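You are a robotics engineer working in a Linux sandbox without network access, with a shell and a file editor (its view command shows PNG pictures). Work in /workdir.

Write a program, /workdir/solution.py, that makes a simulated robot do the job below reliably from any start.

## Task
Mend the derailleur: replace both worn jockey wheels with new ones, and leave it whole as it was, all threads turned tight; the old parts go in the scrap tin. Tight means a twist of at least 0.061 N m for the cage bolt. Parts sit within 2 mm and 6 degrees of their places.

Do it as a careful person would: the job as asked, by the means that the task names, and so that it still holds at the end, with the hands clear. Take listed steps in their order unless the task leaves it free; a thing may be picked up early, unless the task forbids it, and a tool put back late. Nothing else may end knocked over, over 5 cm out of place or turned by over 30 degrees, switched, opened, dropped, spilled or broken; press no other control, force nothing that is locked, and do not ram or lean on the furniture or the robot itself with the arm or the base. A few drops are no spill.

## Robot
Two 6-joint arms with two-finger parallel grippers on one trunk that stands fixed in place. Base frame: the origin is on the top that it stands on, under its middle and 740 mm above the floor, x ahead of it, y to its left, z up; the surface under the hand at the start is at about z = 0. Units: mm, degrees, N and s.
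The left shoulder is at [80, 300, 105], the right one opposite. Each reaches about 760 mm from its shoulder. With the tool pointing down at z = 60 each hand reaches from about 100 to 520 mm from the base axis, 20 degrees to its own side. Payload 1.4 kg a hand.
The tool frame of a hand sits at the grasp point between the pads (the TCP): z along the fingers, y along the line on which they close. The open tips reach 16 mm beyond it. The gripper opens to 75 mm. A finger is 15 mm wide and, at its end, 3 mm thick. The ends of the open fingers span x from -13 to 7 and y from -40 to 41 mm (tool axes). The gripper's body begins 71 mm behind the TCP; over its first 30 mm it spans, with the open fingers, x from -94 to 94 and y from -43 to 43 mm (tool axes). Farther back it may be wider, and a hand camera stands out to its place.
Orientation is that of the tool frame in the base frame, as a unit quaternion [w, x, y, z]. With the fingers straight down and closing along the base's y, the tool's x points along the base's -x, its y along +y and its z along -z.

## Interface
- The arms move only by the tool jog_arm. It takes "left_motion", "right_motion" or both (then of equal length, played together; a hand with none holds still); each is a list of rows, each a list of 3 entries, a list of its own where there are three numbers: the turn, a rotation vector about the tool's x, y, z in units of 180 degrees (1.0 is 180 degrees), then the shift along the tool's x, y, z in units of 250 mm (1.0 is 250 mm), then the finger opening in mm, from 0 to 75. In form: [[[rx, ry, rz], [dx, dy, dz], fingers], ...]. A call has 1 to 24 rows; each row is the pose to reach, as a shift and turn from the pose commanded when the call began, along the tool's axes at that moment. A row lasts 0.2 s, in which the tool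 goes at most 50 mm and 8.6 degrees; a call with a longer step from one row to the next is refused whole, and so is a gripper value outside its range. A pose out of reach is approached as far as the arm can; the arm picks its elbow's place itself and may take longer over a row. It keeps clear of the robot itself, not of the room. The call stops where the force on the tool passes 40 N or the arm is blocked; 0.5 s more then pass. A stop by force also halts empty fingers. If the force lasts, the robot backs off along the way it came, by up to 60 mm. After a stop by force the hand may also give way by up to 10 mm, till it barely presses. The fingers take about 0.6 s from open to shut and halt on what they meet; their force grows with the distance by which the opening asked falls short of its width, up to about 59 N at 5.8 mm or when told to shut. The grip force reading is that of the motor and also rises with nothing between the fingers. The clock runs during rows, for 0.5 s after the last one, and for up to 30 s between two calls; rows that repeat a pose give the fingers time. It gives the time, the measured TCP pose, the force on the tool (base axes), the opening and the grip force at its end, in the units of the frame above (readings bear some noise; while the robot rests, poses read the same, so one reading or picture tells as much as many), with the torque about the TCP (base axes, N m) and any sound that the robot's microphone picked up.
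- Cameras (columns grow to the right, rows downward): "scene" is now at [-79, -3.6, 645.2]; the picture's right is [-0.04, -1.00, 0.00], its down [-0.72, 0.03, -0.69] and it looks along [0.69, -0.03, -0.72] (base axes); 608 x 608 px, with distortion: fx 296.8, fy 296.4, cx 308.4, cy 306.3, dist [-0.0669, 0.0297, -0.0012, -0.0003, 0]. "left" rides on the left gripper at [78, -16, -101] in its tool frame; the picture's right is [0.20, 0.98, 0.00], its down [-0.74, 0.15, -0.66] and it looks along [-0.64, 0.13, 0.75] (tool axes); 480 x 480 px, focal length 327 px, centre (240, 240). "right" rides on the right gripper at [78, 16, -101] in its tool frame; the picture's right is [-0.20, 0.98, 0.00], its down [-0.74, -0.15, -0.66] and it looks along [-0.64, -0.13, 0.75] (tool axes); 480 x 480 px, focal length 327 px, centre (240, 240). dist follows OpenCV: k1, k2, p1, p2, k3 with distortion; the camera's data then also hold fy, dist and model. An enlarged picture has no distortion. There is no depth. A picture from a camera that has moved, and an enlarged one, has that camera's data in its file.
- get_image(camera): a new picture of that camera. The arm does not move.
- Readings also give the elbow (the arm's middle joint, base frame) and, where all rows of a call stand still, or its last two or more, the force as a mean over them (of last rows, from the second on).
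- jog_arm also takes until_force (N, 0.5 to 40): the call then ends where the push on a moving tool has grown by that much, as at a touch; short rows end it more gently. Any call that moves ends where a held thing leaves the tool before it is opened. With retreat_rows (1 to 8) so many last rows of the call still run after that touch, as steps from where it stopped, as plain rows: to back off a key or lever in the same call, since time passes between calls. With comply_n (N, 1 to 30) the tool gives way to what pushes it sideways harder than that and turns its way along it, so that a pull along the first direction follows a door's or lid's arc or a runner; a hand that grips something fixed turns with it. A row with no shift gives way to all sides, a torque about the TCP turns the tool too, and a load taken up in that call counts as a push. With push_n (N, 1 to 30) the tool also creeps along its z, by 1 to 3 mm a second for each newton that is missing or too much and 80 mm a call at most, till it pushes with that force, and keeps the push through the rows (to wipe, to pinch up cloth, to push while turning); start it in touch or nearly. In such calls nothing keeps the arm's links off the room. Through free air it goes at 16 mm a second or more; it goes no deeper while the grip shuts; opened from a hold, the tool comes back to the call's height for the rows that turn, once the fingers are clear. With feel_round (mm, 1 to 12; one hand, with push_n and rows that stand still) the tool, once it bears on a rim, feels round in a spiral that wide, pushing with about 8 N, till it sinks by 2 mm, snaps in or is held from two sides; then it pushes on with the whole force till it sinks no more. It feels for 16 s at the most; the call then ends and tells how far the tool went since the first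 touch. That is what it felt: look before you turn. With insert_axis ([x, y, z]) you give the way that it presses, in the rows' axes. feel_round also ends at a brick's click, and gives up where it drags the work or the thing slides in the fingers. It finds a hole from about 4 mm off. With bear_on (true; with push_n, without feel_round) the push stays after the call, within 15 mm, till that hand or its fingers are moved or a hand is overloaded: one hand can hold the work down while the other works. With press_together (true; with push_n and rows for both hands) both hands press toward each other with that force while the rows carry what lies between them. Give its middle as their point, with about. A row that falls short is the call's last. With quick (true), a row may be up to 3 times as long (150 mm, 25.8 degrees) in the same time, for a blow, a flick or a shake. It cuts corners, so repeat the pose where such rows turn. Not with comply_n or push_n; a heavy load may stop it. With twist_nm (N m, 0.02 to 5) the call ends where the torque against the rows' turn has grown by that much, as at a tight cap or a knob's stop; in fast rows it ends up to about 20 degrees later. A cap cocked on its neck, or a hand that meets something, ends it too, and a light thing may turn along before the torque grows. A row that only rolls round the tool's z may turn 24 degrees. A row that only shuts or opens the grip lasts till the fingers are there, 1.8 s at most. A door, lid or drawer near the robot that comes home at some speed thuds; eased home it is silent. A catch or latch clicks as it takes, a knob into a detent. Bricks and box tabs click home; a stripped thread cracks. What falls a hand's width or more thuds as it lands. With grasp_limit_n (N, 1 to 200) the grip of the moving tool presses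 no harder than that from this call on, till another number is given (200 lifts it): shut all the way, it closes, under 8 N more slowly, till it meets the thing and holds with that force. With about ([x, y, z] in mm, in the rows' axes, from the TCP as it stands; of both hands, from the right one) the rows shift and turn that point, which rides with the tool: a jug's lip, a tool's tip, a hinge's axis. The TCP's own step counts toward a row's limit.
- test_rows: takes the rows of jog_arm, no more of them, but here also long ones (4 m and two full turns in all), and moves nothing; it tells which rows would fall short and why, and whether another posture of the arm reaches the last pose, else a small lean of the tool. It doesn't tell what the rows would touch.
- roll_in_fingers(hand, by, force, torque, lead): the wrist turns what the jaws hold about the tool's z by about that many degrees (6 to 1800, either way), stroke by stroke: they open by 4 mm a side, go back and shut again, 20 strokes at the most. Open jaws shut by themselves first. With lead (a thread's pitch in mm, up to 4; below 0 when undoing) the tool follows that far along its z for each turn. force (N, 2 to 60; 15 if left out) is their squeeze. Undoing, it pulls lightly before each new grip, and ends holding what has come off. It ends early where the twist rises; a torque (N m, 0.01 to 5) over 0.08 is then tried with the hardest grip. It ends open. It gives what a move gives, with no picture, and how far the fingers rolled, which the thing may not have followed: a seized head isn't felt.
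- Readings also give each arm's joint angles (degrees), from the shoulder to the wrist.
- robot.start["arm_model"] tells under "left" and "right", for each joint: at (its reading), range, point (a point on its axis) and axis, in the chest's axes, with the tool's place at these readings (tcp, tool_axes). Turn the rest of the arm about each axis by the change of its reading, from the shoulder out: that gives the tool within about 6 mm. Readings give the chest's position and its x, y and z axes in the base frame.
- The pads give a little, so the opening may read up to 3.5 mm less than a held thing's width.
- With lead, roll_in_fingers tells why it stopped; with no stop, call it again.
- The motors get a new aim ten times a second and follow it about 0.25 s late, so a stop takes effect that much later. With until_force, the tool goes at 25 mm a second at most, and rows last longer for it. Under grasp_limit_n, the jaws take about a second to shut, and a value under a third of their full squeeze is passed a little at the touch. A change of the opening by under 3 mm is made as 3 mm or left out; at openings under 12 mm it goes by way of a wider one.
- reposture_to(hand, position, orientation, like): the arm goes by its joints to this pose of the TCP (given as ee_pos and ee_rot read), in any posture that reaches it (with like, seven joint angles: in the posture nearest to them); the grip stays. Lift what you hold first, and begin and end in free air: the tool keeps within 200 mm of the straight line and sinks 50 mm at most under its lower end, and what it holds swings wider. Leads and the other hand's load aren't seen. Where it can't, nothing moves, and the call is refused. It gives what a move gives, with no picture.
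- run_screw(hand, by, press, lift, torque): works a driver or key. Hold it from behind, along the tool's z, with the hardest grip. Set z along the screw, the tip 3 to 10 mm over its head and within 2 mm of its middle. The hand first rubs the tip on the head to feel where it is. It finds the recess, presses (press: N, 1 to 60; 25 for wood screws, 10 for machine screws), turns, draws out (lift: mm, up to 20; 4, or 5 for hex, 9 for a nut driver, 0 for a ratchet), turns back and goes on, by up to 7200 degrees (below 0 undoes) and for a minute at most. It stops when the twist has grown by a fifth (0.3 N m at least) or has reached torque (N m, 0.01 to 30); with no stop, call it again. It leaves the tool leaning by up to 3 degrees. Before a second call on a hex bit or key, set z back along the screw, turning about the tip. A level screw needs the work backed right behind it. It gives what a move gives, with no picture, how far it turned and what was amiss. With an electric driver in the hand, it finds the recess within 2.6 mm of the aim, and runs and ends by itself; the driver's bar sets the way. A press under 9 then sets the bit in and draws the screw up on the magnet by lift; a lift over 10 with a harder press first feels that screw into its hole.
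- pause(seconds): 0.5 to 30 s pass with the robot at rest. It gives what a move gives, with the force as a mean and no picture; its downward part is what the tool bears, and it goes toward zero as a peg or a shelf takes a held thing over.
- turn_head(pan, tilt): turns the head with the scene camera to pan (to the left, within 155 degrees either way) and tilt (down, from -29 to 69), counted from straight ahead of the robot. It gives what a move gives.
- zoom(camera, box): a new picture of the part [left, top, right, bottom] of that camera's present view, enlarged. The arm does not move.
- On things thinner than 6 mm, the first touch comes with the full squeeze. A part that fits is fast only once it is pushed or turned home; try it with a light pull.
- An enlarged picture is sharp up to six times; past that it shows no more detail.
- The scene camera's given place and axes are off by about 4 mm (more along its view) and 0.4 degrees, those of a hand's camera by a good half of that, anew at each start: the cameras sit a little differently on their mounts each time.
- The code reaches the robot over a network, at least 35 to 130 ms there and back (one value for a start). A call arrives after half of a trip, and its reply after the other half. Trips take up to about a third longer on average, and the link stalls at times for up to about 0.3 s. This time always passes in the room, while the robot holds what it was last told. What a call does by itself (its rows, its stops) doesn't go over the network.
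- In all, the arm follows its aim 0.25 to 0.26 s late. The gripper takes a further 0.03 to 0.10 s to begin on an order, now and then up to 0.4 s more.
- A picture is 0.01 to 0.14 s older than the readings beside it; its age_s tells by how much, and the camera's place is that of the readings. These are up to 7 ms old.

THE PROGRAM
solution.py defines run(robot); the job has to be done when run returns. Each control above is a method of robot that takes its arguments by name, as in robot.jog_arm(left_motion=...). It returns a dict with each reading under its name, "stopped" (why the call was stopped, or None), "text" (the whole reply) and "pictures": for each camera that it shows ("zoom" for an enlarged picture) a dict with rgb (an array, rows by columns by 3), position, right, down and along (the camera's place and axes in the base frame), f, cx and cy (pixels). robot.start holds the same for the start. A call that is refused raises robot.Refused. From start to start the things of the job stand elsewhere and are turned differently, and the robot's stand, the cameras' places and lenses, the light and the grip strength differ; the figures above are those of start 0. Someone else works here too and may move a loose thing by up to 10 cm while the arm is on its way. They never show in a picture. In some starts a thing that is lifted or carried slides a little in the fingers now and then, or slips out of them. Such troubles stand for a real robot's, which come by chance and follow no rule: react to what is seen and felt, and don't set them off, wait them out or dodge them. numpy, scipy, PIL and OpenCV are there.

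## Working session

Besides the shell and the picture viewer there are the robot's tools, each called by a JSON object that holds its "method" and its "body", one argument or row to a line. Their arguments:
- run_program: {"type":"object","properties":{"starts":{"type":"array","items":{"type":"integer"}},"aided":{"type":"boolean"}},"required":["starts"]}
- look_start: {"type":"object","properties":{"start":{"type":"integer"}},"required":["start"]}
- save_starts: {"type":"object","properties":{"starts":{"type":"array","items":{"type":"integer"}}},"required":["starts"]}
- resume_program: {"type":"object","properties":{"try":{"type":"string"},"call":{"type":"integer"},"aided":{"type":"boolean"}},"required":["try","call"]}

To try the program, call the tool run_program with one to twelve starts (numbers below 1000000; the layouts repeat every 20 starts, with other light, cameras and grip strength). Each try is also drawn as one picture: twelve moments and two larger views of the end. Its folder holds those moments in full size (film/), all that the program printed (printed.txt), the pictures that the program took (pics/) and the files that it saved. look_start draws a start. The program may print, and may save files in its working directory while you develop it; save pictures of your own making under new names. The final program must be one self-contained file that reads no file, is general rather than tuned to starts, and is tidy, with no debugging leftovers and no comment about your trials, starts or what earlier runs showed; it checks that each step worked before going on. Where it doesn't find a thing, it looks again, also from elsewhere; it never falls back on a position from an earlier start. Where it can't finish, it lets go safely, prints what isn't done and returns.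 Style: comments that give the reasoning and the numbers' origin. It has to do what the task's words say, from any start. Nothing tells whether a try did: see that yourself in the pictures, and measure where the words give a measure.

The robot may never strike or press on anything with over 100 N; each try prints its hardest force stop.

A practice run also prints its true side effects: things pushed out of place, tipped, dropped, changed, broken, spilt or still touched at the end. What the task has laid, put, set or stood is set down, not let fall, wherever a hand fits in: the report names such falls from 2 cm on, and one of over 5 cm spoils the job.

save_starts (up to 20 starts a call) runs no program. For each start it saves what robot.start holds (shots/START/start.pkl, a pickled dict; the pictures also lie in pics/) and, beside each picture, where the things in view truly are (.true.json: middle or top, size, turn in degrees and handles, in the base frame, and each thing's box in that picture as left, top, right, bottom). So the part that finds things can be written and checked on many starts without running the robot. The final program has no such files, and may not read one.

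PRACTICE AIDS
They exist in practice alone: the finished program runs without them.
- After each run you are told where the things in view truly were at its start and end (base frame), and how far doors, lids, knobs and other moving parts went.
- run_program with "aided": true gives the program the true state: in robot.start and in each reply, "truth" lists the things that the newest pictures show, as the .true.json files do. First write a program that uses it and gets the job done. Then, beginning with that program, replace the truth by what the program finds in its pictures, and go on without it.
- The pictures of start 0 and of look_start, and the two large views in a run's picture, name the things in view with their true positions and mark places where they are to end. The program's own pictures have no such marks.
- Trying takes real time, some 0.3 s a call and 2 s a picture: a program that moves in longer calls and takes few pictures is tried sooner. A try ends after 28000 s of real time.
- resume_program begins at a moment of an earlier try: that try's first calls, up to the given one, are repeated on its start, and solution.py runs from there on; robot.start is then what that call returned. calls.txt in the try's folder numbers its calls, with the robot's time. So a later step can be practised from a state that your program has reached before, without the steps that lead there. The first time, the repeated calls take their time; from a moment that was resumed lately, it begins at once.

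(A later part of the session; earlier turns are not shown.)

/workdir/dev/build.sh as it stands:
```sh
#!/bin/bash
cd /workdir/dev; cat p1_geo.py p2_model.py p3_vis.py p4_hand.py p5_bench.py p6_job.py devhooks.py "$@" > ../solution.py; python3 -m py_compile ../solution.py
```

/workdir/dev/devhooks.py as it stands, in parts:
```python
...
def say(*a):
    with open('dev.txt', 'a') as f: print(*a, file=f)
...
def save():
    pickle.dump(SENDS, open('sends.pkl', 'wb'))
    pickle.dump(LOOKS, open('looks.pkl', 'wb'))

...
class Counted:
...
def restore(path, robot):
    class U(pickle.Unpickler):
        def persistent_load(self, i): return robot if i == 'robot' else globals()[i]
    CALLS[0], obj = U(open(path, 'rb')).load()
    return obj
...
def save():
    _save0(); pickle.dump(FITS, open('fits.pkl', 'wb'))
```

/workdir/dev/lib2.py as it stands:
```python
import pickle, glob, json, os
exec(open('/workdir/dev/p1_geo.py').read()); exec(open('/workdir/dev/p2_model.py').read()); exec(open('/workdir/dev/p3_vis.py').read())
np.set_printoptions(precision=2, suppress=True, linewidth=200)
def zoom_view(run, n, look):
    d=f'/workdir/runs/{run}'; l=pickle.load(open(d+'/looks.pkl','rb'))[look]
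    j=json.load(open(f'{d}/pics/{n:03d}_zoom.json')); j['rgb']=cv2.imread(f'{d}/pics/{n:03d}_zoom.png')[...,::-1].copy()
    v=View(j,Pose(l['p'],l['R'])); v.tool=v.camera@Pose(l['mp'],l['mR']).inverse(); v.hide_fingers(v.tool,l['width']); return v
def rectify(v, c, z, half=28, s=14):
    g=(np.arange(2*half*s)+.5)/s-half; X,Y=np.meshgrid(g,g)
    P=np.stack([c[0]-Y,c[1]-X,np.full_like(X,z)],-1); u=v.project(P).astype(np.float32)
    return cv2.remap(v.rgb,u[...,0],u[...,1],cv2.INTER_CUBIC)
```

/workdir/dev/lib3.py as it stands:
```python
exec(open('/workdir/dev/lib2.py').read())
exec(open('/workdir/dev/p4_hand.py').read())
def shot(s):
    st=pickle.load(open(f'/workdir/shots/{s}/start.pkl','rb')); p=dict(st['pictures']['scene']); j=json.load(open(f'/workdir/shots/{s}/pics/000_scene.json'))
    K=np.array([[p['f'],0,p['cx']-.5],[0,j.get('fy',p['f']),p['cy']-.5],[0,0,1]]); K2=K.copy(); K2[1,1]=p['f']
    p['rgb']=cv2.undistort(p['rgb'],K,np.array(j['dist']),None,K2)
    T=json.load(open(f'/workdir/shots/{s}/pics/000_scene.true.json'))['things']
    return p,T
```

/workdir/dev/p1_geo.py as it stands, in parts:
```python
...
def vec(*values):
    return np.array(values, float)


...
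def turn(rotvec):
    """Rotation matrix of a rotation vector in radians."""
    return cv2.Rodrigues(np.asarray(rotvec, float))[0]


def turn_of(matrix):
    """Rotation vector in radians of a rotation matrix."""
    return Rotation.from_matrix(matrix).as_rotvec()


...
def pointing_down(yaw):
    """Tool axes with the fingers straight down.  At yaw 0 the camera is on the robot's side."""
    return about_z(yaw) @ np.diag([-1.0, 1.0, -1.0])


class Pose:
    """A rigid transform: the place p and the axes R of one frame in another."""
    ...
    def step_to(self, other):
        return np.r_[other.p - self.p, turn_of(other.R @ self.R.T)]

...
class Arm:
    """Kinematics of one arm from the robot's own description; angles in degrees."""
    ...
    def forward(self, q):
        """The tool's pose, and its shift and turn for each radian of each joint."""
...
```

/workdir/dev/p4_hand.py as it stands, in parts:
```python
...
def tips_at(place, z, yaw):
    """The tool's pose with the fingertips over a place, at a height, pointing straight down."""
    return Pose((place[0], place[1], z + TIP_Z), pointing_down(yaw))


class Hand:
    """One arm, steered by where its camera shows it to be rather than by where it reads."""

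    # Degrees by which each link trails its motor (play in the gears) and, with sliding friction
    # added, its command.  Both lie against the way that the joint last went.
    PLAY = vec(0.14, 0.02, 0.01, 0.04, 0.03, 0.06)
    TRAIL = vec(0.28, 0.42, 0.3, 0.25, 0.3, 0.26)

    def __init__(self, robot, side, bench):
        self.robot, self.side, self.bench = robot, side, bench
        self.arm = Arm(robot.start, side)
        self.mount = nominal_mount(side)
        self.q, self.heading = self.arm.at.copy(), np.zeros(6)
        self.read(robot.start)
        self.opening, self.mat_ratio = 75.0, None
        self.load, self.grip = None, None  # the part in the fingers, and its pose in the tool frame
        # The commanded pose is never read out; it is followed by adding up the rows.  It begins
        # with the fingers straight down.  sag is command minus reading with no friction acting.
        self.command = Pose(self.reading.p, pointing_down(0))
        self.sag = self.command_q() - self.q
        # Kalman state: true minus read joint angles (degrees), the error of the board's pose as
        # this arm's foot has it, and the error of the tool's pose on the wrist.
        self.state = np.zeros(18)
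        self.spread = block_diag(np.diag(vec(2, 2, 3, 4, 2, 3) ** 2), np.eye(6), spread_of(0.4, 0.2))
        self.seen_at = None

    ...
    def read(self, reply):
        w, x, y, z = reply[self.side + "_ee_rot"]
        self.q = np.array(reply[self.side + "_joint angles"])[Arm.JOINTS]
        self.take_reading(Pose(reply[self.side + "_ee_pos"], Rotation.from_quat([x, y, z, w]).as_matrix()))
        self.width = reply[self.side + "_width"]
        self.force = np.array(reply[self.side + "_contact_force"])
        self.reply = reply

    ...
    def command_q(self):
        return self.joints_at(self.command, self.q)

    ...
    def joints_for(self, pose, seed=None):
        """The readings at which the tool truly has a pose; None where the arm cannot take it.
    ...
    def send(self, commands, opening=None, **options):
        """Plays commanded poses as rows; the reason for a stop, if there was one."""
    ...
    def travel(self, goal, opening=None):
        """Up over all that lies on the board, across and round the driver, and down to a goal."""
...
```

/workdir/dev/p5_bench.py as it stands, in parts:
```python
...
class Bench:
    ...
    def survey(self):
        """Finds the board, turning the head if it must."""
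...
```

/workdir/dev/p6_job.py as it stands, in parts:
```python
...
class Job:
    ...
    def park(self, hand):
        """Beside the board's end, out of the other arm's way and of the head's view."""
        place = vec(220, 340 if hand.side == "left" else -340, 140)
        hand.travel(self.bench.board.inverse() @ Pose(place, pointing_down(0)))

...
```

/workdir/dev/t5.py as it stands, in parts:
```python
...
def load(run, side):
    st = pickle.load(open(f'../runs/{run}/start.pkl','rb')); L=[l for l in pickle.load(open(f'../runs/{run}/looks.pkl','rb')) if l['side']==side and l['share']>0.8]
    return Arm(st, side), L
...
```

```bash
cd /workdir; cat runs/019_start0/dev.txt
```

```text
travel c-q [ 0.67 -1.22  2.71 -2.53  1.19] [-71.22 148.16  86.07] [3.  5.5 1.3]
     599.9 [ 0.67 -1.22  2.71 -2.53  1.19] [-71.22 148.16  86.07] [3.  3.9 1.3]
     601.0 [ 0.66 -1.21  2.68 -2.52  1.19] [-71.32 148.16  86.07] [1.8 4.5 0.5]
     602.1 [ 0.66 -1.21  2.68 -2.52  1.19] [-71.32 148.16  86.07] [1.  4.7 2.4]
     603.2 [ 0.66 -1.21  2.68 -2.52  1.19] [-71.32 148.16  86.07] [2.2 4.9 1.9]
     604.3 [ 0.65 -1.19  2.66 -2.51  1.18] [-71.42 148.16  86.07] [2.2 4.  1.2]
     605.4 [ 0.65 -1.19  2.66 -2.51  1.18] [-71.42 148.16  86.07] [2.6 4.3 1.1]
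down c-q [ 0.6  -0.19  2.77 -2.29  1.53] [-69.85 147.48  70.87] [-3.3 -6.9 -2.7]
     607.6 [ 0.59 -0.24  2.85 -2.33  1.53] [-69.85 147.58  70.86] [-2.7 -6.8 -1.8]
     608.7 [ 0.59 -0.24  2.85 -2.33  1.53] [-69.85 147.58  70.86] [-1.9 -5.4 -2.3]
     609.8 [ 0.58 -0.29  2.94 -2.38  1.53] [-69.84 147.68  70.86] [-2.9 -5.1 -1.5]
     610.9 [ 0.58 -0.3   2.99 -2.41  1.53] [-69.84 147.68  70.96] [-3.2 -5.1 -1.8]
     612.0 [ 0.58 -0.3   2.99 -2.41  1.53] [-69.84 147.68  70.96] [-2.9 -5.8 -1.2]
     613.1 [ 0.58 -0.3   2.99 -2.41  1.53] [-69.84 147.68  70.96] [-2.9 -5.2 -2.2]
  hold 614.0 [ 0.57 -0.34  3.07 -2.45  1.53] [-69.84 147.78  70.96] [-2.9 -5.4 -1.5]
  hold 615.0 [ 0.57 -0.34  3.07 -2.45  1.53] [-69.84 147.78  70.96] [-2.1 -5.8 -0.9]
  hold 616.0 [ 0.57 -0.35  3.07 -2.45  1.53] [-69.84 147.79  70.96] [-3.1 -4.7 -1.8]
  hold 617.0 [ 0.57 -0.39  3.15 -2.48  1.53] [-69.84 147.89  70.96] [-2.  -5.2 -2. ]
up c-q [ 0.04 -1.24  3.03 -2.65  1.5 ] [-70.14 146.15  81.08] [2.5 3.3 1.5]
     619.3 [ 0.04 -1.21  2.95 -2.61  1.5 ] [-70.14 146.04  80.98] [2.2 5.  2.7]
     620.4 [ 0.04 -1.21  2.95 -2.61  1.5 ] [-70.14 146.04  80.98] [0.9 4.7 1.4]
     621.5 [ 0.05 -1.22  2.98 -2.62  1.5 ] [-70.05 146.04  80.98] [2.  5.  1.5]
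     622.6 [ 0.06 -1.2   2.93 -2.6   1.51] [-70.05 145.94  80.98] [1.7 4.6 2.2]
     623.7 [ 0.06 -1.2   2.93 -2.6   1.51] [-70.05 145.94  80.98] [2.2 3.3 1.1]
     624.8 [ 0.06 -1.17  2.88 -2.58  1.51] [-70.05 145.84  80.99] [1.4 4.  0.5]
slow down c-q [-0.05 -1.2   1.88 -1.96  1.35] [-70.65 144.44  67.96] [3.  4.9 1.7]
     627.2 [-0.05 -1.2   1.91 -1.98  1.35] [-70.65 144.44  68.06] [3.  4.9 1.1]
     628.3 [-0.05 -1.2   1.91 -1.98  1.35] [-70.65 144.44  68.06] [2.5 4.3 1.8]
     629.4 [-0.05 -1.21  1.95 -2.01  1.35] [-70.65 144.45  68.16] [2.6 4.7 1. ]
     630.5 [-0.04 -1.18  1.89 -1.99  1.35] [-70.66 144.34  68.16] [1.4 4.6 1.4]
     631.6 [-0.04 -1.18  1.89 -1.99  1.35] [-70.66 144.34  68.16] [3.  5.1 0.6]
     632.6 [-0.04 -1.18  1.92 -2.01  1.35] [-70.66 144.35  68.26] [2.4 4.3 2.1]
  hold 633.9 [-0.04 -1.18  1.92 -2.01  1.35] [-70.66 144.35  68.26] [2.8 4.3 0.6]
  hold 634.9 [-0.04 -1.19  1.96 -2.04  1.35] [-70.66 144.35  68.36] [1.8 4.5 1.1]
  hold 635.9 [-0.04 -1.19  1.96 -2.04  1.35] [-70.66 144.35  68.36] [2.  3.8 0.6]
  hold 636.9 [-0.04 -1.19  1.96 -2.04  1.35] [-70.66 144.35  68.36] [1.3 3.9 0.9]
shut c-q [ 0.04 -1.18  2.64 -2.36  1.53] [-70.12 145.39  71.29] [1.2 4.  0.9]
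     640.5 [ 0.04 -1.18  2.64 -2.36  1.53] [-70.12 145.39  71.29] [1.2 4.7 1.4]
     641.6 [ 0.05 -1.14  2.58 -2.33  1.53] [-70.12 145.29  71.29] [1.4 2.6 1.5]
     642.7 [ 0.05 -1.14  2.58 -2.33  1.53] [-70.12 145.29  71.29] [0.2 2.7 0.4]
open c-q [ 0.07 -0.97  1.97 -1.84  1.63] [-70.22 145.35  69.97] [3.  4.6 1.3]
     645.2 [ 0.07 -0.97  1.97 -1.84  1.63] [-70.22 145.35  69.97] [1.8 5.8 1. ]
     646.3 [ 0.07 -0.97  1.97 -1.84  1.63] [-70.22 145.35  69.97] [2.1 5.  1.9]
     647.4 [ 0.07 -0.94  1.92 -1.82  1.63] [-70.22 145.25  69.98] [2.  4.9 1.2]
travel c-q [ 0.13 -1.11  1.81 -2.02  1.13] [-41.3   35.6   79.25] [2.4 3.8 1.1]
     651.3 [ 0.12 -1.1   1.79 -2.01  1.13] [-41.4   35.6   79.25] [3.2 3.9 0.5]
     652.4 [ 0.12 -1.1   1.79 -2.01  1.13] [-41.4   35.6   79.25] [2.3 3.4 0.8]
     653.4 [ 0.13 -1.08  1.76 -2.    1.13] [-41.4   35.5   79.25] [2.  3.2 0.7]
     654.5 [ 0.13 -1.08  1.78 -2.02  1.13] [-41.4   35.5   79.35] [2.2 2.3 1. ]
     655.6 [ 0.13 -1.08  1.78 -2.02  1.13] [-41.4   35.5   79.35] [2.3 3.6 2.2]
     656.7 [ 0.14 -1.06  1.75 -2.01  1.13] [-41.4   35.41  79.35] [1.7 2.5 0.2]
down c-q [ 0.52 -0.23  2.46 -2.45  1.32] [-39.87  36.57  66.57] [0.8 0.4 1.4]
     659.0 [ 0.52 -0.23  2.46 -2.45  1.32] [-39.87  36.57  66.57] [0.  0.  1.3]
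     660.0 [ 0.51 -0.21  2.42 -2.42  1.32] [-39.97  36.56  66.47] [1.4 0.8 1.2]
     661.1 [ 0.53 -0.32  2.54 -2.54  1.37] [-40.    36.56  66.4 ] [0.8 0.4 1.2]
     662.2 [ 0.52 -0.3   2.52 -2.53  1.37] [-40.1   36.55  66.39] [0.3 0.5 0.4]
     663.3 [ 0.5  -0.31  2.27 -2.43  1.32] [-40.5   35.97  65.33] [2.6 2.5 2. ]
     664.4 [ 0.48 -0.29  2.18 -2.37  1.32] [-40.69  35.96  65.13] [0.9 0.7 1.2]
  hold 665.4 [ 0.48 -0.29  2.18 -2.37  1.32] [-40.69  35.96  65.13] [ 1.1 -0.2  1.9]
  hold 666.4 [ 0.48 -0.29  2.18 -2.37  1.32] [-40.69  35.96  65.13] [0.9 0.7 1.5]
  hold 667.4 [ 0.47 -0.27  2.13 -2.33  1.31] [-40.79  35.96  65.03] [1.  0.4 1.2]
  hold 668.4 [ 0.47 -0.27  2.13 -2.33  1.31] [-40.79  35.96  65.03] [1.6 0.9 1.6]
up c-q [ 0.13 -1.11  1.69 -1.74  1.  ] [-39.85  36.37  80.66] [ 0.2  0.1 -1.7]
     670.7 [ 0.14 -1.13  1.72 -1.75  1.  ] [-39.75  36.38  80.66] [-1.  -0.1 -1.4]
     671.8 [ 0.15 -1.14  1.77 -1.78  1.  ] [-39.66  36.38  80.76] [ 0.  -0.5 -0.8]
     672.9 [ 0.15 -1.14  1.77 -1.78  1.  ] [-39.66  36.38  80.76] [-0.9  0.1 -1.4]
     673.9 [ 0.15 -1.15  1.79 -1.81  1.  ] [-39.66  36.39  80.86] [-0.5  0.4 -1.6]
     675.0 [ 0.15 -1.18  1.85 -1.83  1.  ] [-39.56  36.49  80.86] [ 0.9  0.3 -1.3]
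     676.1 [ 0.15 -1.18  1.87 -1.85  1.  ] [-39.56  36.49  80.96] [-0.2 -0.6 -1.6]
slow down c-q [ 0.85 -1.04  1.79 -1.99  1.7 ] [-39.98  34.87  70.96] [2.5 3.8 1.4]
     678.6 [ 0.84 -1.03  1.77 -1.98  1.7 ] [-40.08  34.86  70.95] [1.7 2.9 0.8]
     679.6 [ 0.78 -0.97  1.69 -1.91  1.54] [-40.03  34.83  70.93] [2.9 2.6 0.7]
     680.7 [ 0.79 -0.95  1.66 -1.9   1.54] [-40.03  34.73  70.93] [1.3 2.9 1. ]
     681.8 [ 0.78 -0.94  1.64 -1.89  1.54] [-40.13  34.73  70.93] [2.3 2.6 0.2]
     682.9 [ 0.78 -0.94  1.64 -1.89  1.54] [-40.13  34.73  70.93] [2.  2.5 1.1]
     684.0 [ 0.78 -0.94  1.64 -1.89  1.54] [-40.13  34.73  70.93] [1.5 2.7 0. ]
  hold 685.0 [ 0.78 -0.94  1.64 -1.89  1.54] [-40.13  34.73  70.93] [2.5 1.9 0.4]
  hold 686.0 [ 0.78 -0.94  1.64 -1.89  1.54] [-40.13  34.73  70.93] [3.2 2.7 1.6]
  hold 687.0 [ 0.77 -0.92  1.64 -1.9   1.54] [-40.23  34.73  71.03] [1.8 2.7 1.1]
  hold 687.9 [ 0.77 -0.92  1.64 -1.9   1.54] [-40.23  34.73  71.03] [3.  3.1 1. ]
shut c-q [ 0.7  -0.89  1.45 -1.91  1.24] [-40.08  33.53  70.57] [1.5 1.2 0.3]
     692.0 [ 0.69 -0.91  1.48 -1.92  1.24] [-40.08  33.62  70.56] [0.9 1.8 0.1]
     693.1 [ 0.73 -0.74  1.26 -1.7   1.29] [-40.08  33.66  70.53] [ 1.   0.5 -1.1]
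     694.2 [ 0.73 -0.74  1.28 -1.72  1.29] [-40.08  33.66  70.63] [ 0.6  0.8 -0.9]
open c-q [ 0.72 -0.8   1.36 -1.75  1.29] [-39.97  33.86  70.63] [1.9 1.5 0.7]
     696.6 [ 0.72 -0.8   1.36 -1.75  1.29] [-39.97  33.86  70.63] [1.6 1.9 0.1]
     697.7 [ 0.72 -0.8   1.36 -1.75  1.29] [-39.97  33.86  70.63] [1.6 2.1 0.6]
     698.8 [ 0.71 -0.78  1.34 -1.74  1.29] [-40.07  33.86  70.63] [1.9 1.5 0.2]
```

```bash
cd /workdir/dev; cat > e15.py <<'E'
def run(robot):
    robot = Counted(robot)
    try:
        job = restore('/workdir/runs/018_start0/ck_bare.pkl', robot); B = job.bench; H = job.hands[0]
        H.travel(tips_at((-70, -200), 80, 10)); rng = np.random.default_rng(0)
        F = vec(0.45, 0.55, 0.6, 0.45, 0.4, 0.4)
        def play(qs): H.send([H.arm.forward(q)[0] for q in qs])
        for P, yaw, z in (((-100, 100), 63, 50), ((-100, -36), 51, 60)):
            H.travel(tips_at(P, z, yaw)); c = H.joints_for(tips_at(P, z, yaw)) + H.sag; cup = H.joints_for(tips_at(P, z + 8, yaw)) + H.sag
            plans = {'plain': [c, c],
                     'slow': [cup] * 2 + list(np.linspace(cup, c, 6)) + [c],
                     'd2x12': [c + F * a * (-1) ** k for k, a in enumerate(np.linspace(2, 0, 12))],
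                     'd2x12b': [c + F * a * (-1) ** k for k, a in enumerate(np.linspace(4, 0, 12))],
                     'd4x16': [c + F * a * (-1) ** (k // 2) for k, a in enumerate(np.linspace(1.6, 0, 16))],
                     'd4x22': [c + F * a * (-1) ** (k // 2) for k, a in enumerate(np.linspace(1.3, 0.3, 20))] + [c]}
            for name, plan in plans.items():
                out, qs = [], []
                for k in range(8):
                    play([H.joints_for(tips_at(np.add(P, rng.uniform(-6, 6, 2)), z + rng.uniform(-6, 6), yaw + rng.uniform(-3, 3))) + H.sag] * 2)
                    play(plan); H.heading = np.zeros(6); H.read(H.reply); out.append(H.place); qs.append(c - H.q)
                say('%-7s' % name, 'mean', np.mean(out, 0), 'std', np.std(out, 0), 'c-q', np.mean(qs, 0), np.std(qs, 0))
    finally: save()
E
./build.sh e15.py
```

```text
(no output)
```

{"method": "resume_program", "body": {
  "try": "018_start0",
  "call": 317,
  "aided": true
}}

```text
start 0: the program crashed; ended at 677 s after 54 calls; force stops 0; side effects: none; picture: runs/020_start0/film.png
truly, at the start (base frame, mm): red jockey wheel middle [265.0, 90.0, 25.0], turned -90.0 degrees; red jockey wheel middle [265.0, 175.0, 25.0], turned -90.0 degrees; silver cage plate middle [295.0, -55.0, 56.0], turned -90.0 degrees; worn jockey wheel middle [295.0, -19.0, 50.0], turned -90.0 degrees; worn jockey wheel middle [295.0, -91.0, 50.0], turned -90.0 degrees; scrap tin top [380.0, -270.0, 13.0], turned -90.0 degrees; scrap tin middle [380.0, -270.0, 22.0], turned -90.0 degrees; yellow hex driver middle [420.0, -165.0, 71.0], turned -90.0 degrees; derailleur job board middle [335.0, -55.0, 25.0], turned -90.0 degrees; long-cage derailleur middle [349.0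, -30.0, 32.0], turned -90.0 degrees; derailleur leaflet middle [594.0, -30.0, 133.0], turned -91.0 degrees
truly, at the end (base frame, mm): red jockey wheel middle [265.0, 90.0, 25.0], turned -90.0 degrees; red jockey wheel middle [265.0, 175.0, 25.0], turned -90.0 degrees; long-cage derailleur middle [348.0, -31.0, 32.0], turned -90.0 degrees; derailleur job board middle [335.0, -55.0, 25.0], turned -90.0 degrees; derailleur leaflet middle [594.0, -30.0, 133.0], turned -91.0 degrees
Traceback (most recent call last):
  File "solution.py", line 1429, in run
    play(plan); H.heading = np.zeros(6); H.read(H.reply); out.append(H.place); qs.append(c - H.q)
    ~~~~^^^^^^
  File "solution.py", line 1416, in play
    def play(qs): H.send([H.arm.forward(q)[0] for q in qs])
                  ~~~~~~^^^^^^^^^^^^^^^^^^^^^^^^^^^^^^^^^^^
  File "solution.py", line 830, in send
    reply = self.robot.jog_arm(**{self.side + "_motion": rows}, **options)
  File "solution.py", line 1378, in g
    r = f(**k); CALLS[0] += 1
Refused: row 2 steps farther than a row can; nothing moved
```

```bash
cd /workdir; cat runs/020_start0/dev.txt
```

```text
plain   mean [-100.01  100.42   51.61] std [0.9  0.84 2.42] c-q [ 0.43 -0.13  1.31 -1.68  1.47  0.2 ] [0.09 0.5  0.56 0.37 0.08 0.23]
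slow    mean [-100.    101.01   53.13] std [0.84 0.71 1.76] c-q [ 0.36 -0.28  1.89 -2.12  1.39  0.23] [0.13 0.26 0.22 0.18 0.06 0.25]
d2x12   mean [-100.19  101.15   52.81] std [0.29 0.56 0.95] c-q [ 0.34 -0.17  1.66 -1.9   1.43  0.28] [0.05 0.22 0.32 0.25 0.07 0.09]
```

```bash
cd /workdir/dev; python3 - <<'E'
s=open('e15.py').read()
s=s.replace("F = vec(0.45, 0.55, 0.6, 0.45, 0.4, 0.4)","F = vec(0.45, 0.55, -0.6, 0.45, 0.4, 0.4); G = vec(0.45, 0.55, 0.6, -0.45, 0.4, 0.4)")
a=s.index("            plans = "); b=s.index("            for name, plan")
s=s[:a]+'''            def dith(F, a0, a1, n, per): return [c + F * a * (-1) ** (k // per) for k, a in enumerate(np.linspace(a0, a1, n))] + [c]
            plans = {'F2x12': dith(F, 2.5, 0.3, 12, 1), 'G2x12': dith(G, 2.5, 0.3, 12, 1), 'G2x22': dith(G, 2.5, 0.5, 22, 1),
                     'F4x16': dith(F, 1.6, 0.3, 16, 2), 'G4x16': dith(G, 1.6, 0.3, 16, 2), 'G4x22': dith(G, 1.3, 0.5, 22, 2)}
'''+s[b:]
open('e15.py','w').write(s)
E
./build.sh e15.py
```

```text
(no output)
```

{"method": "resume_program", "body": {
  "try": "018_start0",
  "call": 317,
  "aided": true
}}

```text
start 0: the program ran to its end; ended at 1100 s after 199 calls; force stops 0; side effects: none; picture: runs/021_start0/film.png
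truly, at the start (base frame, mm): red jockey wheel middle [265.0, 90.0, 25.0], turned -90.0 degrees; red jockey wheel middle [265.0, 175.0, 25.0], turned -90.0 degrees; silver cage plate middle [295.0, -55.0, 56.0], turned -90.0 degrees; worn jockey wheel middle [295.0, -19.0, 50.0], turned -90.0 degrees; worn jockey wheel middle [295.0, -91.0, 50.0], turned -90.0 degrees; scrap tin top [380.0, -270.0, 13.0], turned -90.0 degrees; scrap tin middle [380.0, -270.0, 22.0], turned -90.0 degrees; yellow hex driver middle [420.0, -165.0, 71.0], turned -90.0 degrees; derailleur job board middle [335.0, -55.0, 25.0], turned -90.0 degrees; long-cage derailleur middle [349.0, -30.0, 32.0], turned -90.0 degrees; derailleur leaflet middle [594.0, -30.0, 133.0], turned -91.0 degrees
truly, at the end (base frame, mm): red jockey wheel middle [265.0, 90.0, 25.0], turned -90.0 degrees; red jockey wheel middle [265.0, 175.0, 25.0], turned -90.0 degrees; silver cage plate middle [250.0, -272.0, 22.0], turned -91.0 degrees; cage bolt middle [239.0, -155.0, 26.0], turned 10.0 degrees; cage bolt middle [240.0, -183.0, 26.0], turned -6.0 degrees; worn jockey wheel middle [408.0, -266.0, 17.0], turned -133.0 degrees; worn jockey wheel middle [357.0, -268.0, 17.0], turned -134.0 degrees; scrap tin top [380.0, -270.0, 13.0], turned -90.0 degrees; derailleur job board middle [335.0, -55.0, 25.0], turned -90.0 degrees; long-cage derailleur middle [348.0, -31.0, 32.0], turned -90.0 degrees; scrap tin middle [380.0, -270.0, 22.0], turned -90.0 degrees; derailleur leaflet middle [594.0, -30.0, 133.0], turned -91.0 degrees
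```

```bash
cd /workdir; cat runs/021_start0/dev.txt
```

```text
F2x12   mean [-100.31   99.87   50.38] std [0.47 0.57 0.99] c-q [ 0.35 -0.07  1.33 -1.75  1.43  0.38] [0.09 0.15 0.18 0.17 0.1  0.13]
G2x12   mean [-99.89  99.9   49.92] std [0.77 0.91 0.77] c-q [ 0.39 -0.2   1.42 -1.77  1.38  0.35] [0.15 0.13 0.27 0.16 0.13 0.2 ]
G2x22   mean [-99.68 100.3   50.14] std [0.26 0.6  0.94] c-q [ 0.41 -0.22  1.52 -1.77  1.44  0.44] [0.06 0.11 0.31 0.27 0.12 0.13]
F4x16   mean [-99.94 100.71  50.08] std [0.51 0.57 0.96] c-q [ 0.3  -0.26  1.57 -1.75  1.29  0.23] [0.07 0.11 0.16 0.13 0.08 0.1 ]
G4x16   mean [-99.79 100.36  50.32] std [0.55 0.91 1.49] c-q [ 0.34 -0.3   1.68 -1.91  1.3   0.32] [0.04 0.13 0.32 0.18 0.05 0.16]
G4x22   mean [-99.52 100.54  50.14] std [0.48 0.48 1.24] c-q [ 0.36 -0.32  1.68 -1.85  1.29  0.32] [0.04 0.14 0.23 0.28 0.09 0.16]
F2x12   mean [-100.87  -35.83   59.01] std [0.44 0.5  0.37] c-q [ 0.54 -0.37  1.48 -1.89  1.32  0.51] [0.06 0.12 0.2  0.14 0.07 0.13]
G2x12   mean [-101.19  -36.14   59.47] std [0.61 1.04 0.67] c-q [ 0.56 -0.21  1.41 -1.94  1.38  0.56] [0.14 0.17 0.3  0.15 0.09 0.14]
G2x22   mean [-101.14  -36.18   59.57] std [0.64 0.64 0.77] c-q [ 0.53 -0.32  1.54 -2.08  1.31  0.52] [0.12 0.13 0.17 0.14 0.06 0.15]
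F4x16   mean [-101.13  -36.29   58.55] std [0.35 0.51 0.47] c-q [ 0.52 -0.29  1.28 -1.79  1.25  0.43] [0.06 0.06 0.1  0.12 0.06 0.16]
G4x16   mean [-101.3   -36.38   59.01] std [0.29 0.54 0.67] c-q [ 0.52 -0.37  1.45 -2.02  1.3   0.54] [0.08 0.12 0.09 0.14 0.06 0.15]
G4x22   mean [-100.76  -35.93   59.43] std [0.44 0.85 0.74] c-q [ 0.52 -0.24  1.45 -1.88  1.25  0.52] [0.07 0.12 0.16 0.12 0.11 0.12]
```

```bash
cd /workdir/dev; cat > t15.py <<'E'
exec(open('/workdir/dev/lib3.py').read())
from scipy.optimize import least_squares
st=pickle.load(open('/workdir/shots/0/start.pkl','rb')); A=Arm(st,'right')
S=[s for r in ('017','018') for s in pickle.load(open(f'/workdir/runs/{r}_start0/sends.pkl','rb')) if s['side']=='right' and s['w']>12 and len(s['cs'])>2]
w,x,y,z=st['right_ee_rot']; R0=Rotation.from_quat([x,y,z,w]).as_matrix(); P0=np.array(st['right_ee_pos'])
print(len(S),'start rot vs down',np.degrees(turn_of(R0@pointing_down(0).T)), 'fk vs reading', A.forward(A.at)[0].p-P0)
def feats(q):
    J=A.forward(q)[1]; return J[2]/400   # lever of a weight at the tool
data=[]
for s in S:
    c=s['cs']; v=c[-2]-(c[-3] if len(c)>2 else s['c0']); data.append((A.forward(c[-1])[0],s['q1'],v,s['q1']-s['q0'],A.forward(s['q1'])[1]))
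def res(x,full=False):
    out=[]
    for C,q,v,dq,J in data:
        E=Pose(P0+x[:3],turn(np.radians(x[3:6])))@Pose(-P0)
        d=np.degrees(np.linalg.solve(J,A.forward(q)[0].step_to(E@C)))
        g=J[2]/400
        out.append(d-x[6:12]*g-x[12:18]*np.sign(v)*(np.abs(dq)>.3))
    out=np.array(out)
    return out if full else np.r_[out.ravel(),x[:3]/50,x[6:12]/10]
r=least_squares(res,np.zeros(18),loss='soft_l1',f_scale=.2); print('E',r.x[:6],'g',r.x[6:12],'f',r.x[12:]); o=res(r.x,True); print(o.std(0))
V=np.array([d[2] for d in data]); DQ=np.array([d[3] for d in data])
for j in range(6):
    e=(o[:,j]+r.x[12+j]*np.sign(V[:,j])*(np.abs(DQ[:,j])>.3))*np.sign(V[:,j]); ok=np.abs(DQ[:,j])>.3
    print(j,[ '%s n%d %.2f±%.2f'%((a,b),m.sum(),e[m].mean(),e[m].std()) for a,b in((0,.2),(.2,.5),(.5,1),(1,2),(2,4),(4,9)) for m in [ok&(np.abs(V[:,j])>=a)&(np.abs(V[:,j])<b)] if m.sum()>1])
E
python3 t15.py
```

```text
65 start rot vs down [0.34 1.26 0.  ] fk vs reading [-0.2  0.2  0. ]
E [0.05 0.23 0.25 0.17 1.34 0.08] g [ 0.    0.02  0.1  -0.08  0.92  0.45] f [0.25 0.55 0.43 0.32 0.05 0.26]
[0.21 0.34 0.29 0.24 0.18 0.25]
0 ['(0, 0.2) n6 0.12±0.24', '(0.2, 0.5) n26 0.24±0.18', '(0.5, 1) n5 0.44±0.16', '(2, 4) n4 0.27±0.13', '(4, 9) n2 -0.02±0.03']
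1 ['(0.2, 0.5) n13 0.46±0.22', '(0.5, 1) n5 0.31±0.44', '(1, 2) n26 0.58±0.19', '(2, 4) n7 0.66±0.12', '(4, 9) n4 0.72±0.36']
2 ['(0.2, 0.5) n3 0.77±0.13', '(0.5, 1) n9 0.35±0.30', '(1, 2) n32 0.37±0.27', '(2, 4) n15 0.48±0.26', '(4, 9) n4 0.54±0.27']
3 ['(0.2, 0.5) n14 0.11±0.14', '(0.5, 1) n25 0.43±0.23', '(1, 2) n10 0.28±0.18', '(2, 4) n12 0.36±0.23']
4 ['(0, 0.2) n33 0.04±0.15', '(0.2, 0.5) n2 0.47±0.11', '(0.5, 1) n3 0.09±0.04']
5 ['(0, 0.2) n12 0.07±0.24', '(1, 2) n4 0.38±0.29', '(4, 9) n30 0.32±0.22']
```

```bash
cd /workdir/dev; python3 - <<'E'
s=open('p4_hand.py').read()
a=s.index("        # The commanded pose is never read out"); b=s.index("        # Kalman state")
s=s[:a]+'''        # The commanded pose is never read out; it is followed by adding up the rows, from the
        # first reading on.  sag is command minus reading, in degrees, with no friction acting.
        self.command, self.sag = self.reading, np.zeros(6)
'''+s[b:]
s=s.replace("TRAIL = vec(0.28, 0.42, 0.3, 0.25, 0.3, 0.26)","TRAIL = vec(0.28, 0.5, 0.42, 0.3, 0.28, 0.28)")
open('p4_hand.py','w').write(s)
E
cat > e15.py <<'E'
def run(robot):
    robot = Counted(robot); D = []
    try:
        job = Job(robot); B = job.bench; B.survey(); H = job.hands[0]; job.park(H); rng = np.random.default_rng(0)
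        H.PLAY = np.zeros(6)
        for P, yaw, z in (((-100, 60), 55, 70), ((-100, -66), 51, 70)):
            H.travel(tips_at(P, z, yaw)); q0 = H.q.copy()
            for k in range(60):
                q = H.q.copy(); c0 = H.command_q(); d = rng.uniform(-1, 1, 6) * rng.choice([.3, 1.2]) + 0.3 * (q0 - q); c = q + d + H.TRAIL * np.sign(d)
                mode = k % 3
                qs = [c, c] if mode == 0 else list(np.linspace(q + H.TRAIL * np.sign(d), c, 5)) + [c] if mode == 1 else [c, c, c, c, q + d, q + d]
                H.send([H.arm.forward(x)[0] for x in qs]); D.append((mode, q, c0, d, c, H.q.copy()))
    finally: pickle.dump(D, open('D.pkl', 'wb'))
E
./build.sh e15.py
```

```text
(no output)
```

{"method": "run_program", "body": {
  "starts": [0,1,2],
  "aided": true
}}

```text
start 0: the program ran to its end; ended at 196 s after 127 calls; force stops 0; side effects: none; picture: runs/022_start0/film.png
truly, at the start (base frame, mm): red jockey wheel middle [265.0, 90.0, 25.0], turned -90.0 degrees; red jockey wheel middle [265.0, 175.0, 25.0], turned -90.0 degrees; silver cage plate middle [295.0, -55.0, 56.0], turned -90.0 degrees; worn jockey wheel middle [295.0, -19.0, 50.0], turned -90.0 degrees; worn jockey wheel middle [295.0, -91.0, 50.0], turned -90.0 degrees; scrap tin top [380.0, -270.0, 13.0], turned -90.0 degrees; scrap tin middle [380.0, -270.0, 22.0], turned -90.0 degrees; yellow hex driver middle [420.0, -165.0, 71.0], turned -90.0 degrees; derailleur job board middle [335.0, -55.0, 25.0], turned -90.0 degrees; long-cage derailleur middle [349.0, -30.0, 32.0], turned -90.0 degrees; derailleur leaflet middle [594.0, -30.0, 133.0], turned -91.0 degrees
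truly, at the end (base frame, mm): red jockey wheel middle [265.0, 90.0, 25.0], turned -90.0 degrees; red jockey wheel middle [265.0, 175.0, 25.0], turned -90.0 degrees; silver cage plate middle [295.0, -55.0, 56.0], turned -90.0 degrees; cage bolt middle [295.0, -19.0, 57.0], turned -90.0 degrees; cage bolt middle [295.0, -91.0, 57.0], turned -90.0 degrees; worn jockey wheel middle [295.0, -19.0, 50.0], turned -90.0 degrees; worn jockey wheel middle [295.0, -91.0, 50.0], turned -90.0 degrees; scrap tin top [380.0, -270.0, 13.0], turned -90.0 degrees; derailleur job board middle [335.0, -55.0, 25.0], turned -90.0 degrees; long-cage derailleur middle [349.0, -30.0, 32.0], turned -90.0 degrees; yellow hex driver middle [420.0, -165.0, 71.0], turned -90.0 degrees; scrap tin middle [380.0, -270.0, 22.0], turned -90.0 degrees; derailleur leaflet middle [594.0, -30.0, 133.0], turned -91.0 degrees

start 1: the program ran to its end; ended at 199 s after 127 calls; force stops 0; side effects: none; picture: runs/022_start1/film.png
truly, at the start (base frame, mm): red jockey wheel middle [265.0, 140.0, 25.0], turned -90.0 degrees; red jockey wheel middle [265.0, 225.0, 25.0], turned -90.0 degrees; silver cage plate middle [295.0, -5.0, 56.0], turned -90.0 degrees; worn jockey wheel middle [295.0, 31.0, 50.0], turned -90.0 degrees; worn jockey wheel middle [295.0, -41.0, 50.0], turned -90.0 degrees; scrap tin top [380.0, -220.0, 13.0], turned -90.0 degrees; scrap tin middle [380.0, -220.0, 22.0], turned -90.0 degrees; yellow hex driver middle [420.0, -115.0, 71.0], turned -90.0 degrees; long-cage derailleur middle [349.0, 20.0, 32.0], turned -90.0 degrees; derailleur job board middle [335.0, -5.0, 25.0], turned -90.0 degrees; derailleur leaflet middle [594.0, -29.0, 133.0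], turned -87.0 degrees
truly, at the end (base frame, mm): red jockey wheel middle [265.0, 140.0, 25.0], turned -90.0 degrees; red jockey wheel middle [265.0, 225.0, 25.0], turned -90.0 degrees; silver cage plate middle [295.0, -5.0, 56.0], turned -90.0 degrees; cage bolt middle [295.0, 31.0, 57.0], turned -90.0 degrees; cage bolt middle [295.0, -41.0, 57.0], turned -90.0 degrees; worn jockey wheel middle [295.0, 31.0, 50.0], turned -90.0 degrees; worn jockey wheel middle [295.0, -41.0, 50.0], turned -90.0 degrees; scrap tin top [380.0, -220.0, 13.0], turned -90.0 degrees; derailleur job board middle [335.0, -5.0, 25.0], turned -90.0 degrees; long-cage derailleur middle [349.0, 20.0, 32.0], turned -90.0 degrees; yellow hex driver middle [420.0, -115.0, 71.0], turned -90.0 degrees; scrap tin middle [380.0, -220.0, 22.0], turned -90.0 degrees; derailleur leaflet middle [594.0, -29.0, 133.0], turned -87.0 degrees

start 2: the program ran to its end; ended at 199 s after 127 calls; force stops 0; side effects: none; picture: runs/022_start2/film.png
truly, at the start (base frame, mm): red jockey wheel middle [265.0, 140.0, 25.0], turned -90.0 degrees; red jockey wheel middle [265.0, 225.0, 25.0], turned -90.0 degrees; silver cage plate middle [295.0, -5.0, 56.0], turned -90.0 degrees; worn jockey wheel middle [295.0, 31.0, 50.0], turned -90.0 degrees; worn jockey wheel middle [295.0, -41.0, 50.0], turned -90.0 degrees; scrap tin top [380.0, -220.0, 13.0], turned -90.0 degrees; scrap tin middle [380.0, -220.0, 22.0], turned -90.0 degrees; yellow hex driver middle [420.0, -115.0, 71.0], turned -90.0 degrees; long-cage derailleur middle [349.0, 20.0, 32.0], turned -90.0 degrees; derailleur job board middle [335.0, -5.0, 25.0], turned -90.0 degrees; derailleur leaflet middle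 [602.0, -10.0, 133.0], turned -93.0 degrees
truly, at the end (base frame, mm): red jockey wheel middle [265.0, 140.0, 25.0], turned -90.0 degrees; red jockey wheel middle [265.0, 225.0, 25.0], turned -90.0 degrees; silver cage plate middle [295.0, -5.0, 56.0], turned -90.0 degrees; cage bolt middle [295.0, 31.0, 57.0], turned -90.0 degrees; cage bolt middle [295.0, -41.0, 57.0], turned -90.0 degrees; worn jockey wheel middle [295.0, 31.0, 50.0], turned -90.0 degrees; worn jockey wheel middle [295.0, -41.0, 50.0], turned -90.0 degrees; scrap tin top [380.0, -220.0, 13.0], turned -90.0 degrees; derailleur job board middle [335.0, -5.0, 25.0], turned -90.0 degrees; long-cage derailleur middle [349.0, 20.0, 32.0], turned -90.0 degrees; yellow hex driver middle [420.0, -115.0, 71.0], turned -90.0 degrees; scrap tin middle [380.0, -220.0, 22.0], turned -90.0 degrees; derailleur leaflet middle [602.0, -10.0, 133.0], turned -93.0 degrees
```

```bash
cd /workdir/dev; cat > t16.py <<'E'
import pickle,numpy as np,glob
np.set_printoptions(precision=2,suppress=True,linewidth=200)
for f in sorted(glob.glob('/workdir/runs/022_*/D.pkl')):
    D=pickle.load(open(f,'rb')); M=np.array([d[0] for d in D]); q,c0,d,c,q1=(np.array([x[k] for x in D]) for k in range(1,6))
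    print(f)
    for m in range(3):
        for lo,hi in((0,.3),(.3,2)):
            row=[]
            for j in range(6):
                ok=(M==m)&(np.abs(d[:,j])>lo)&(np.abs(d[:,j])<=hi); e=(q1-q-d)[ok,j]; s=np.sign(d[ok,j])
                row.append('%5.2f %5.2f ±%.2f'%(e.mean(),(e*s).mean(),(e*s-(e*s).mean()).std()))
            print(m,hi,' | '.join(row))
E
python3 t16.py
```

```text
/workdir/runs/022_start0/D.pkl
0 0.3 -0.02  0.11 ±0.13 |  0.07 -0.00 ±0.19 | -0.17  0.19 ±0.35 |  0.12  0.09 ±0.22 | -0.07  0.09 ±0.12 | -0.03  0.11 ±0.12
0 2 -0.03  0.11 ±0.18 |  0.09 -0.20 ±0.20 | -0.00  0.04 ±0.32 |  0.11  0.06 ±0.32 | -0.06 -0.02 ±0.12 | -0.05  0.02 ±0.18
1 0.3  0.01  0.15 ±0.13 |  0.10  0.05 ±0.16 | -0.09  0.15 ±0.22 |  0.08  0.12 ±0.17 | -0.02  0.06 ±0.10 | -0.05  0.06 ±0.19
1 2 -0.03  0.13 ±0.11 |  0.16 -0.12 ±0.22 | -0.07  0.07 ±0.28 |  0.12 -0.02 ±0.19 | -0.02 -0.04 ±0.11 | -0.05  0.04 ±0.17
2 0.3  0.02 -0.01 ±0.10 |  0.07 -0.03 ±0.12 |  0.03  0.05 ±0.21 |  0.11  0.03 ±0.17 | -0.07  0.04 ±0.11 |  0.00  0.09 ±0.08
2 2 -0.06 -0.06 ±0.13 |  0.12 -0.20 ±0.22 | -0.03  0.05 ±0.24 |  0.11 -0.02 ±0.21 | -0.05 -0.06 ±0.12 | -0.07 -0.03 ±0.18
/workdir/runs/022_start1/D.pkl
0 0.3  0.03  0.06 ±0.11 |  0.07 -0.03 ±0.14 |  0.07  0.06 ±0.20 | -0.09  0.12 ±0.20 | -0.01  0.06 ±0.09 |  0.00  0.02 ±0.12
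0 2  0.00  0.04 ±0.09 |  0.13 -0.26 ±0.19 |  0.10  0.01 ±0.29 | -0.03  0.05 ±0.19 |  0.12  0.00 ±0.17 |  0.01 -0.02 ±0.16
1 0.3 -0.01  0.12 ±0.10 |  0.08  0.07 ±0.14 |  0.14  0.08 ±0.23 | -0.13  0.17 ±0.22 |  0.06  0.05 ±0.12 |  0.10  0.12 ±0.14
1 2  0.02  0.06 ±0.08 |  0.26 -0.21 ±0.23 |  0.21 -0.02 ±0.29 | -0.10  0.07 ±0.21 |  0.13 -0.05 ±0.19 |  0.04 -0.02 ±0.16
2 0.3  0.00 -0.02 ±0.06 |  0.10 -0.07 ±0.17 |  0.08  0.04 ±0.18 | -0.14  0.08 ±0.22 |  0.07  0.00 ±0.12 |  0.06  0.03 ±0.12
2 2  0.00 -0.07 ±0.06 |  0.24 -0.24 ±0.24 |  0.17 -0.07 ±0.25 | -0.11  0.04 ±0.17 |  0.10 -0.10 ±0.13 | -0.00 -0.03 ±0.13
/workdir/runs/022_start2/D.pkl
0 0.3 -0.01  0.10 ±0.08 | -0.00 -0.04 ±0.13 |  0.16  0.17 ±0.29 | -0.11  0.12 ±0.17 | -0.05  0.05 ±0.12 | -0.04  0.05 ±0.09
0 2  0.01  0.03 ±0.11 | -0.08 -0.19 ±0.22 |  0.18  0.01 ±0.35 | -0.05 -0.00 ±0.24 | -0.06  0.00 ±0.13 | -0.02 -0.01 ±0.17
1 0.3 -0.06  0.14 ±0.11 | -0.01 -0.01 ±0.14 |  0.15  0.09 ±0.32 | -0.14  0.18 ±0.19 | -0.05  0.07 ±0.12 |  0.03  0.08 ±0.09
1 2 -0.01  0.08 ±0.07 | -0.10 -0.10 ±0.18 |  0.18  0.04 ±0.30 | -0.02  0.06 ±0.21 | -0.04 -0.08 ±0.10 | -0.03  0.03 ±0.13
2 0.3 -0.10 -0.03 ±0.12 |  0.01 -0.03 ±0.12 |  0.19  0.04 ±0.28 | -0.09  0.01 ±0.17 | -0.05 -0.01 ±0.12 | -0.04  0.09 ±0.09
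2 2 -0.07 -0.02 ±0.13 | -0.05 -0.21 ±0.22 |  0.17  0.02 ±0.34 | -0.04  0.04 ±0.15 | -0.11 -0.07 ±0.16 | -0.07  0.02 ±0.14
```

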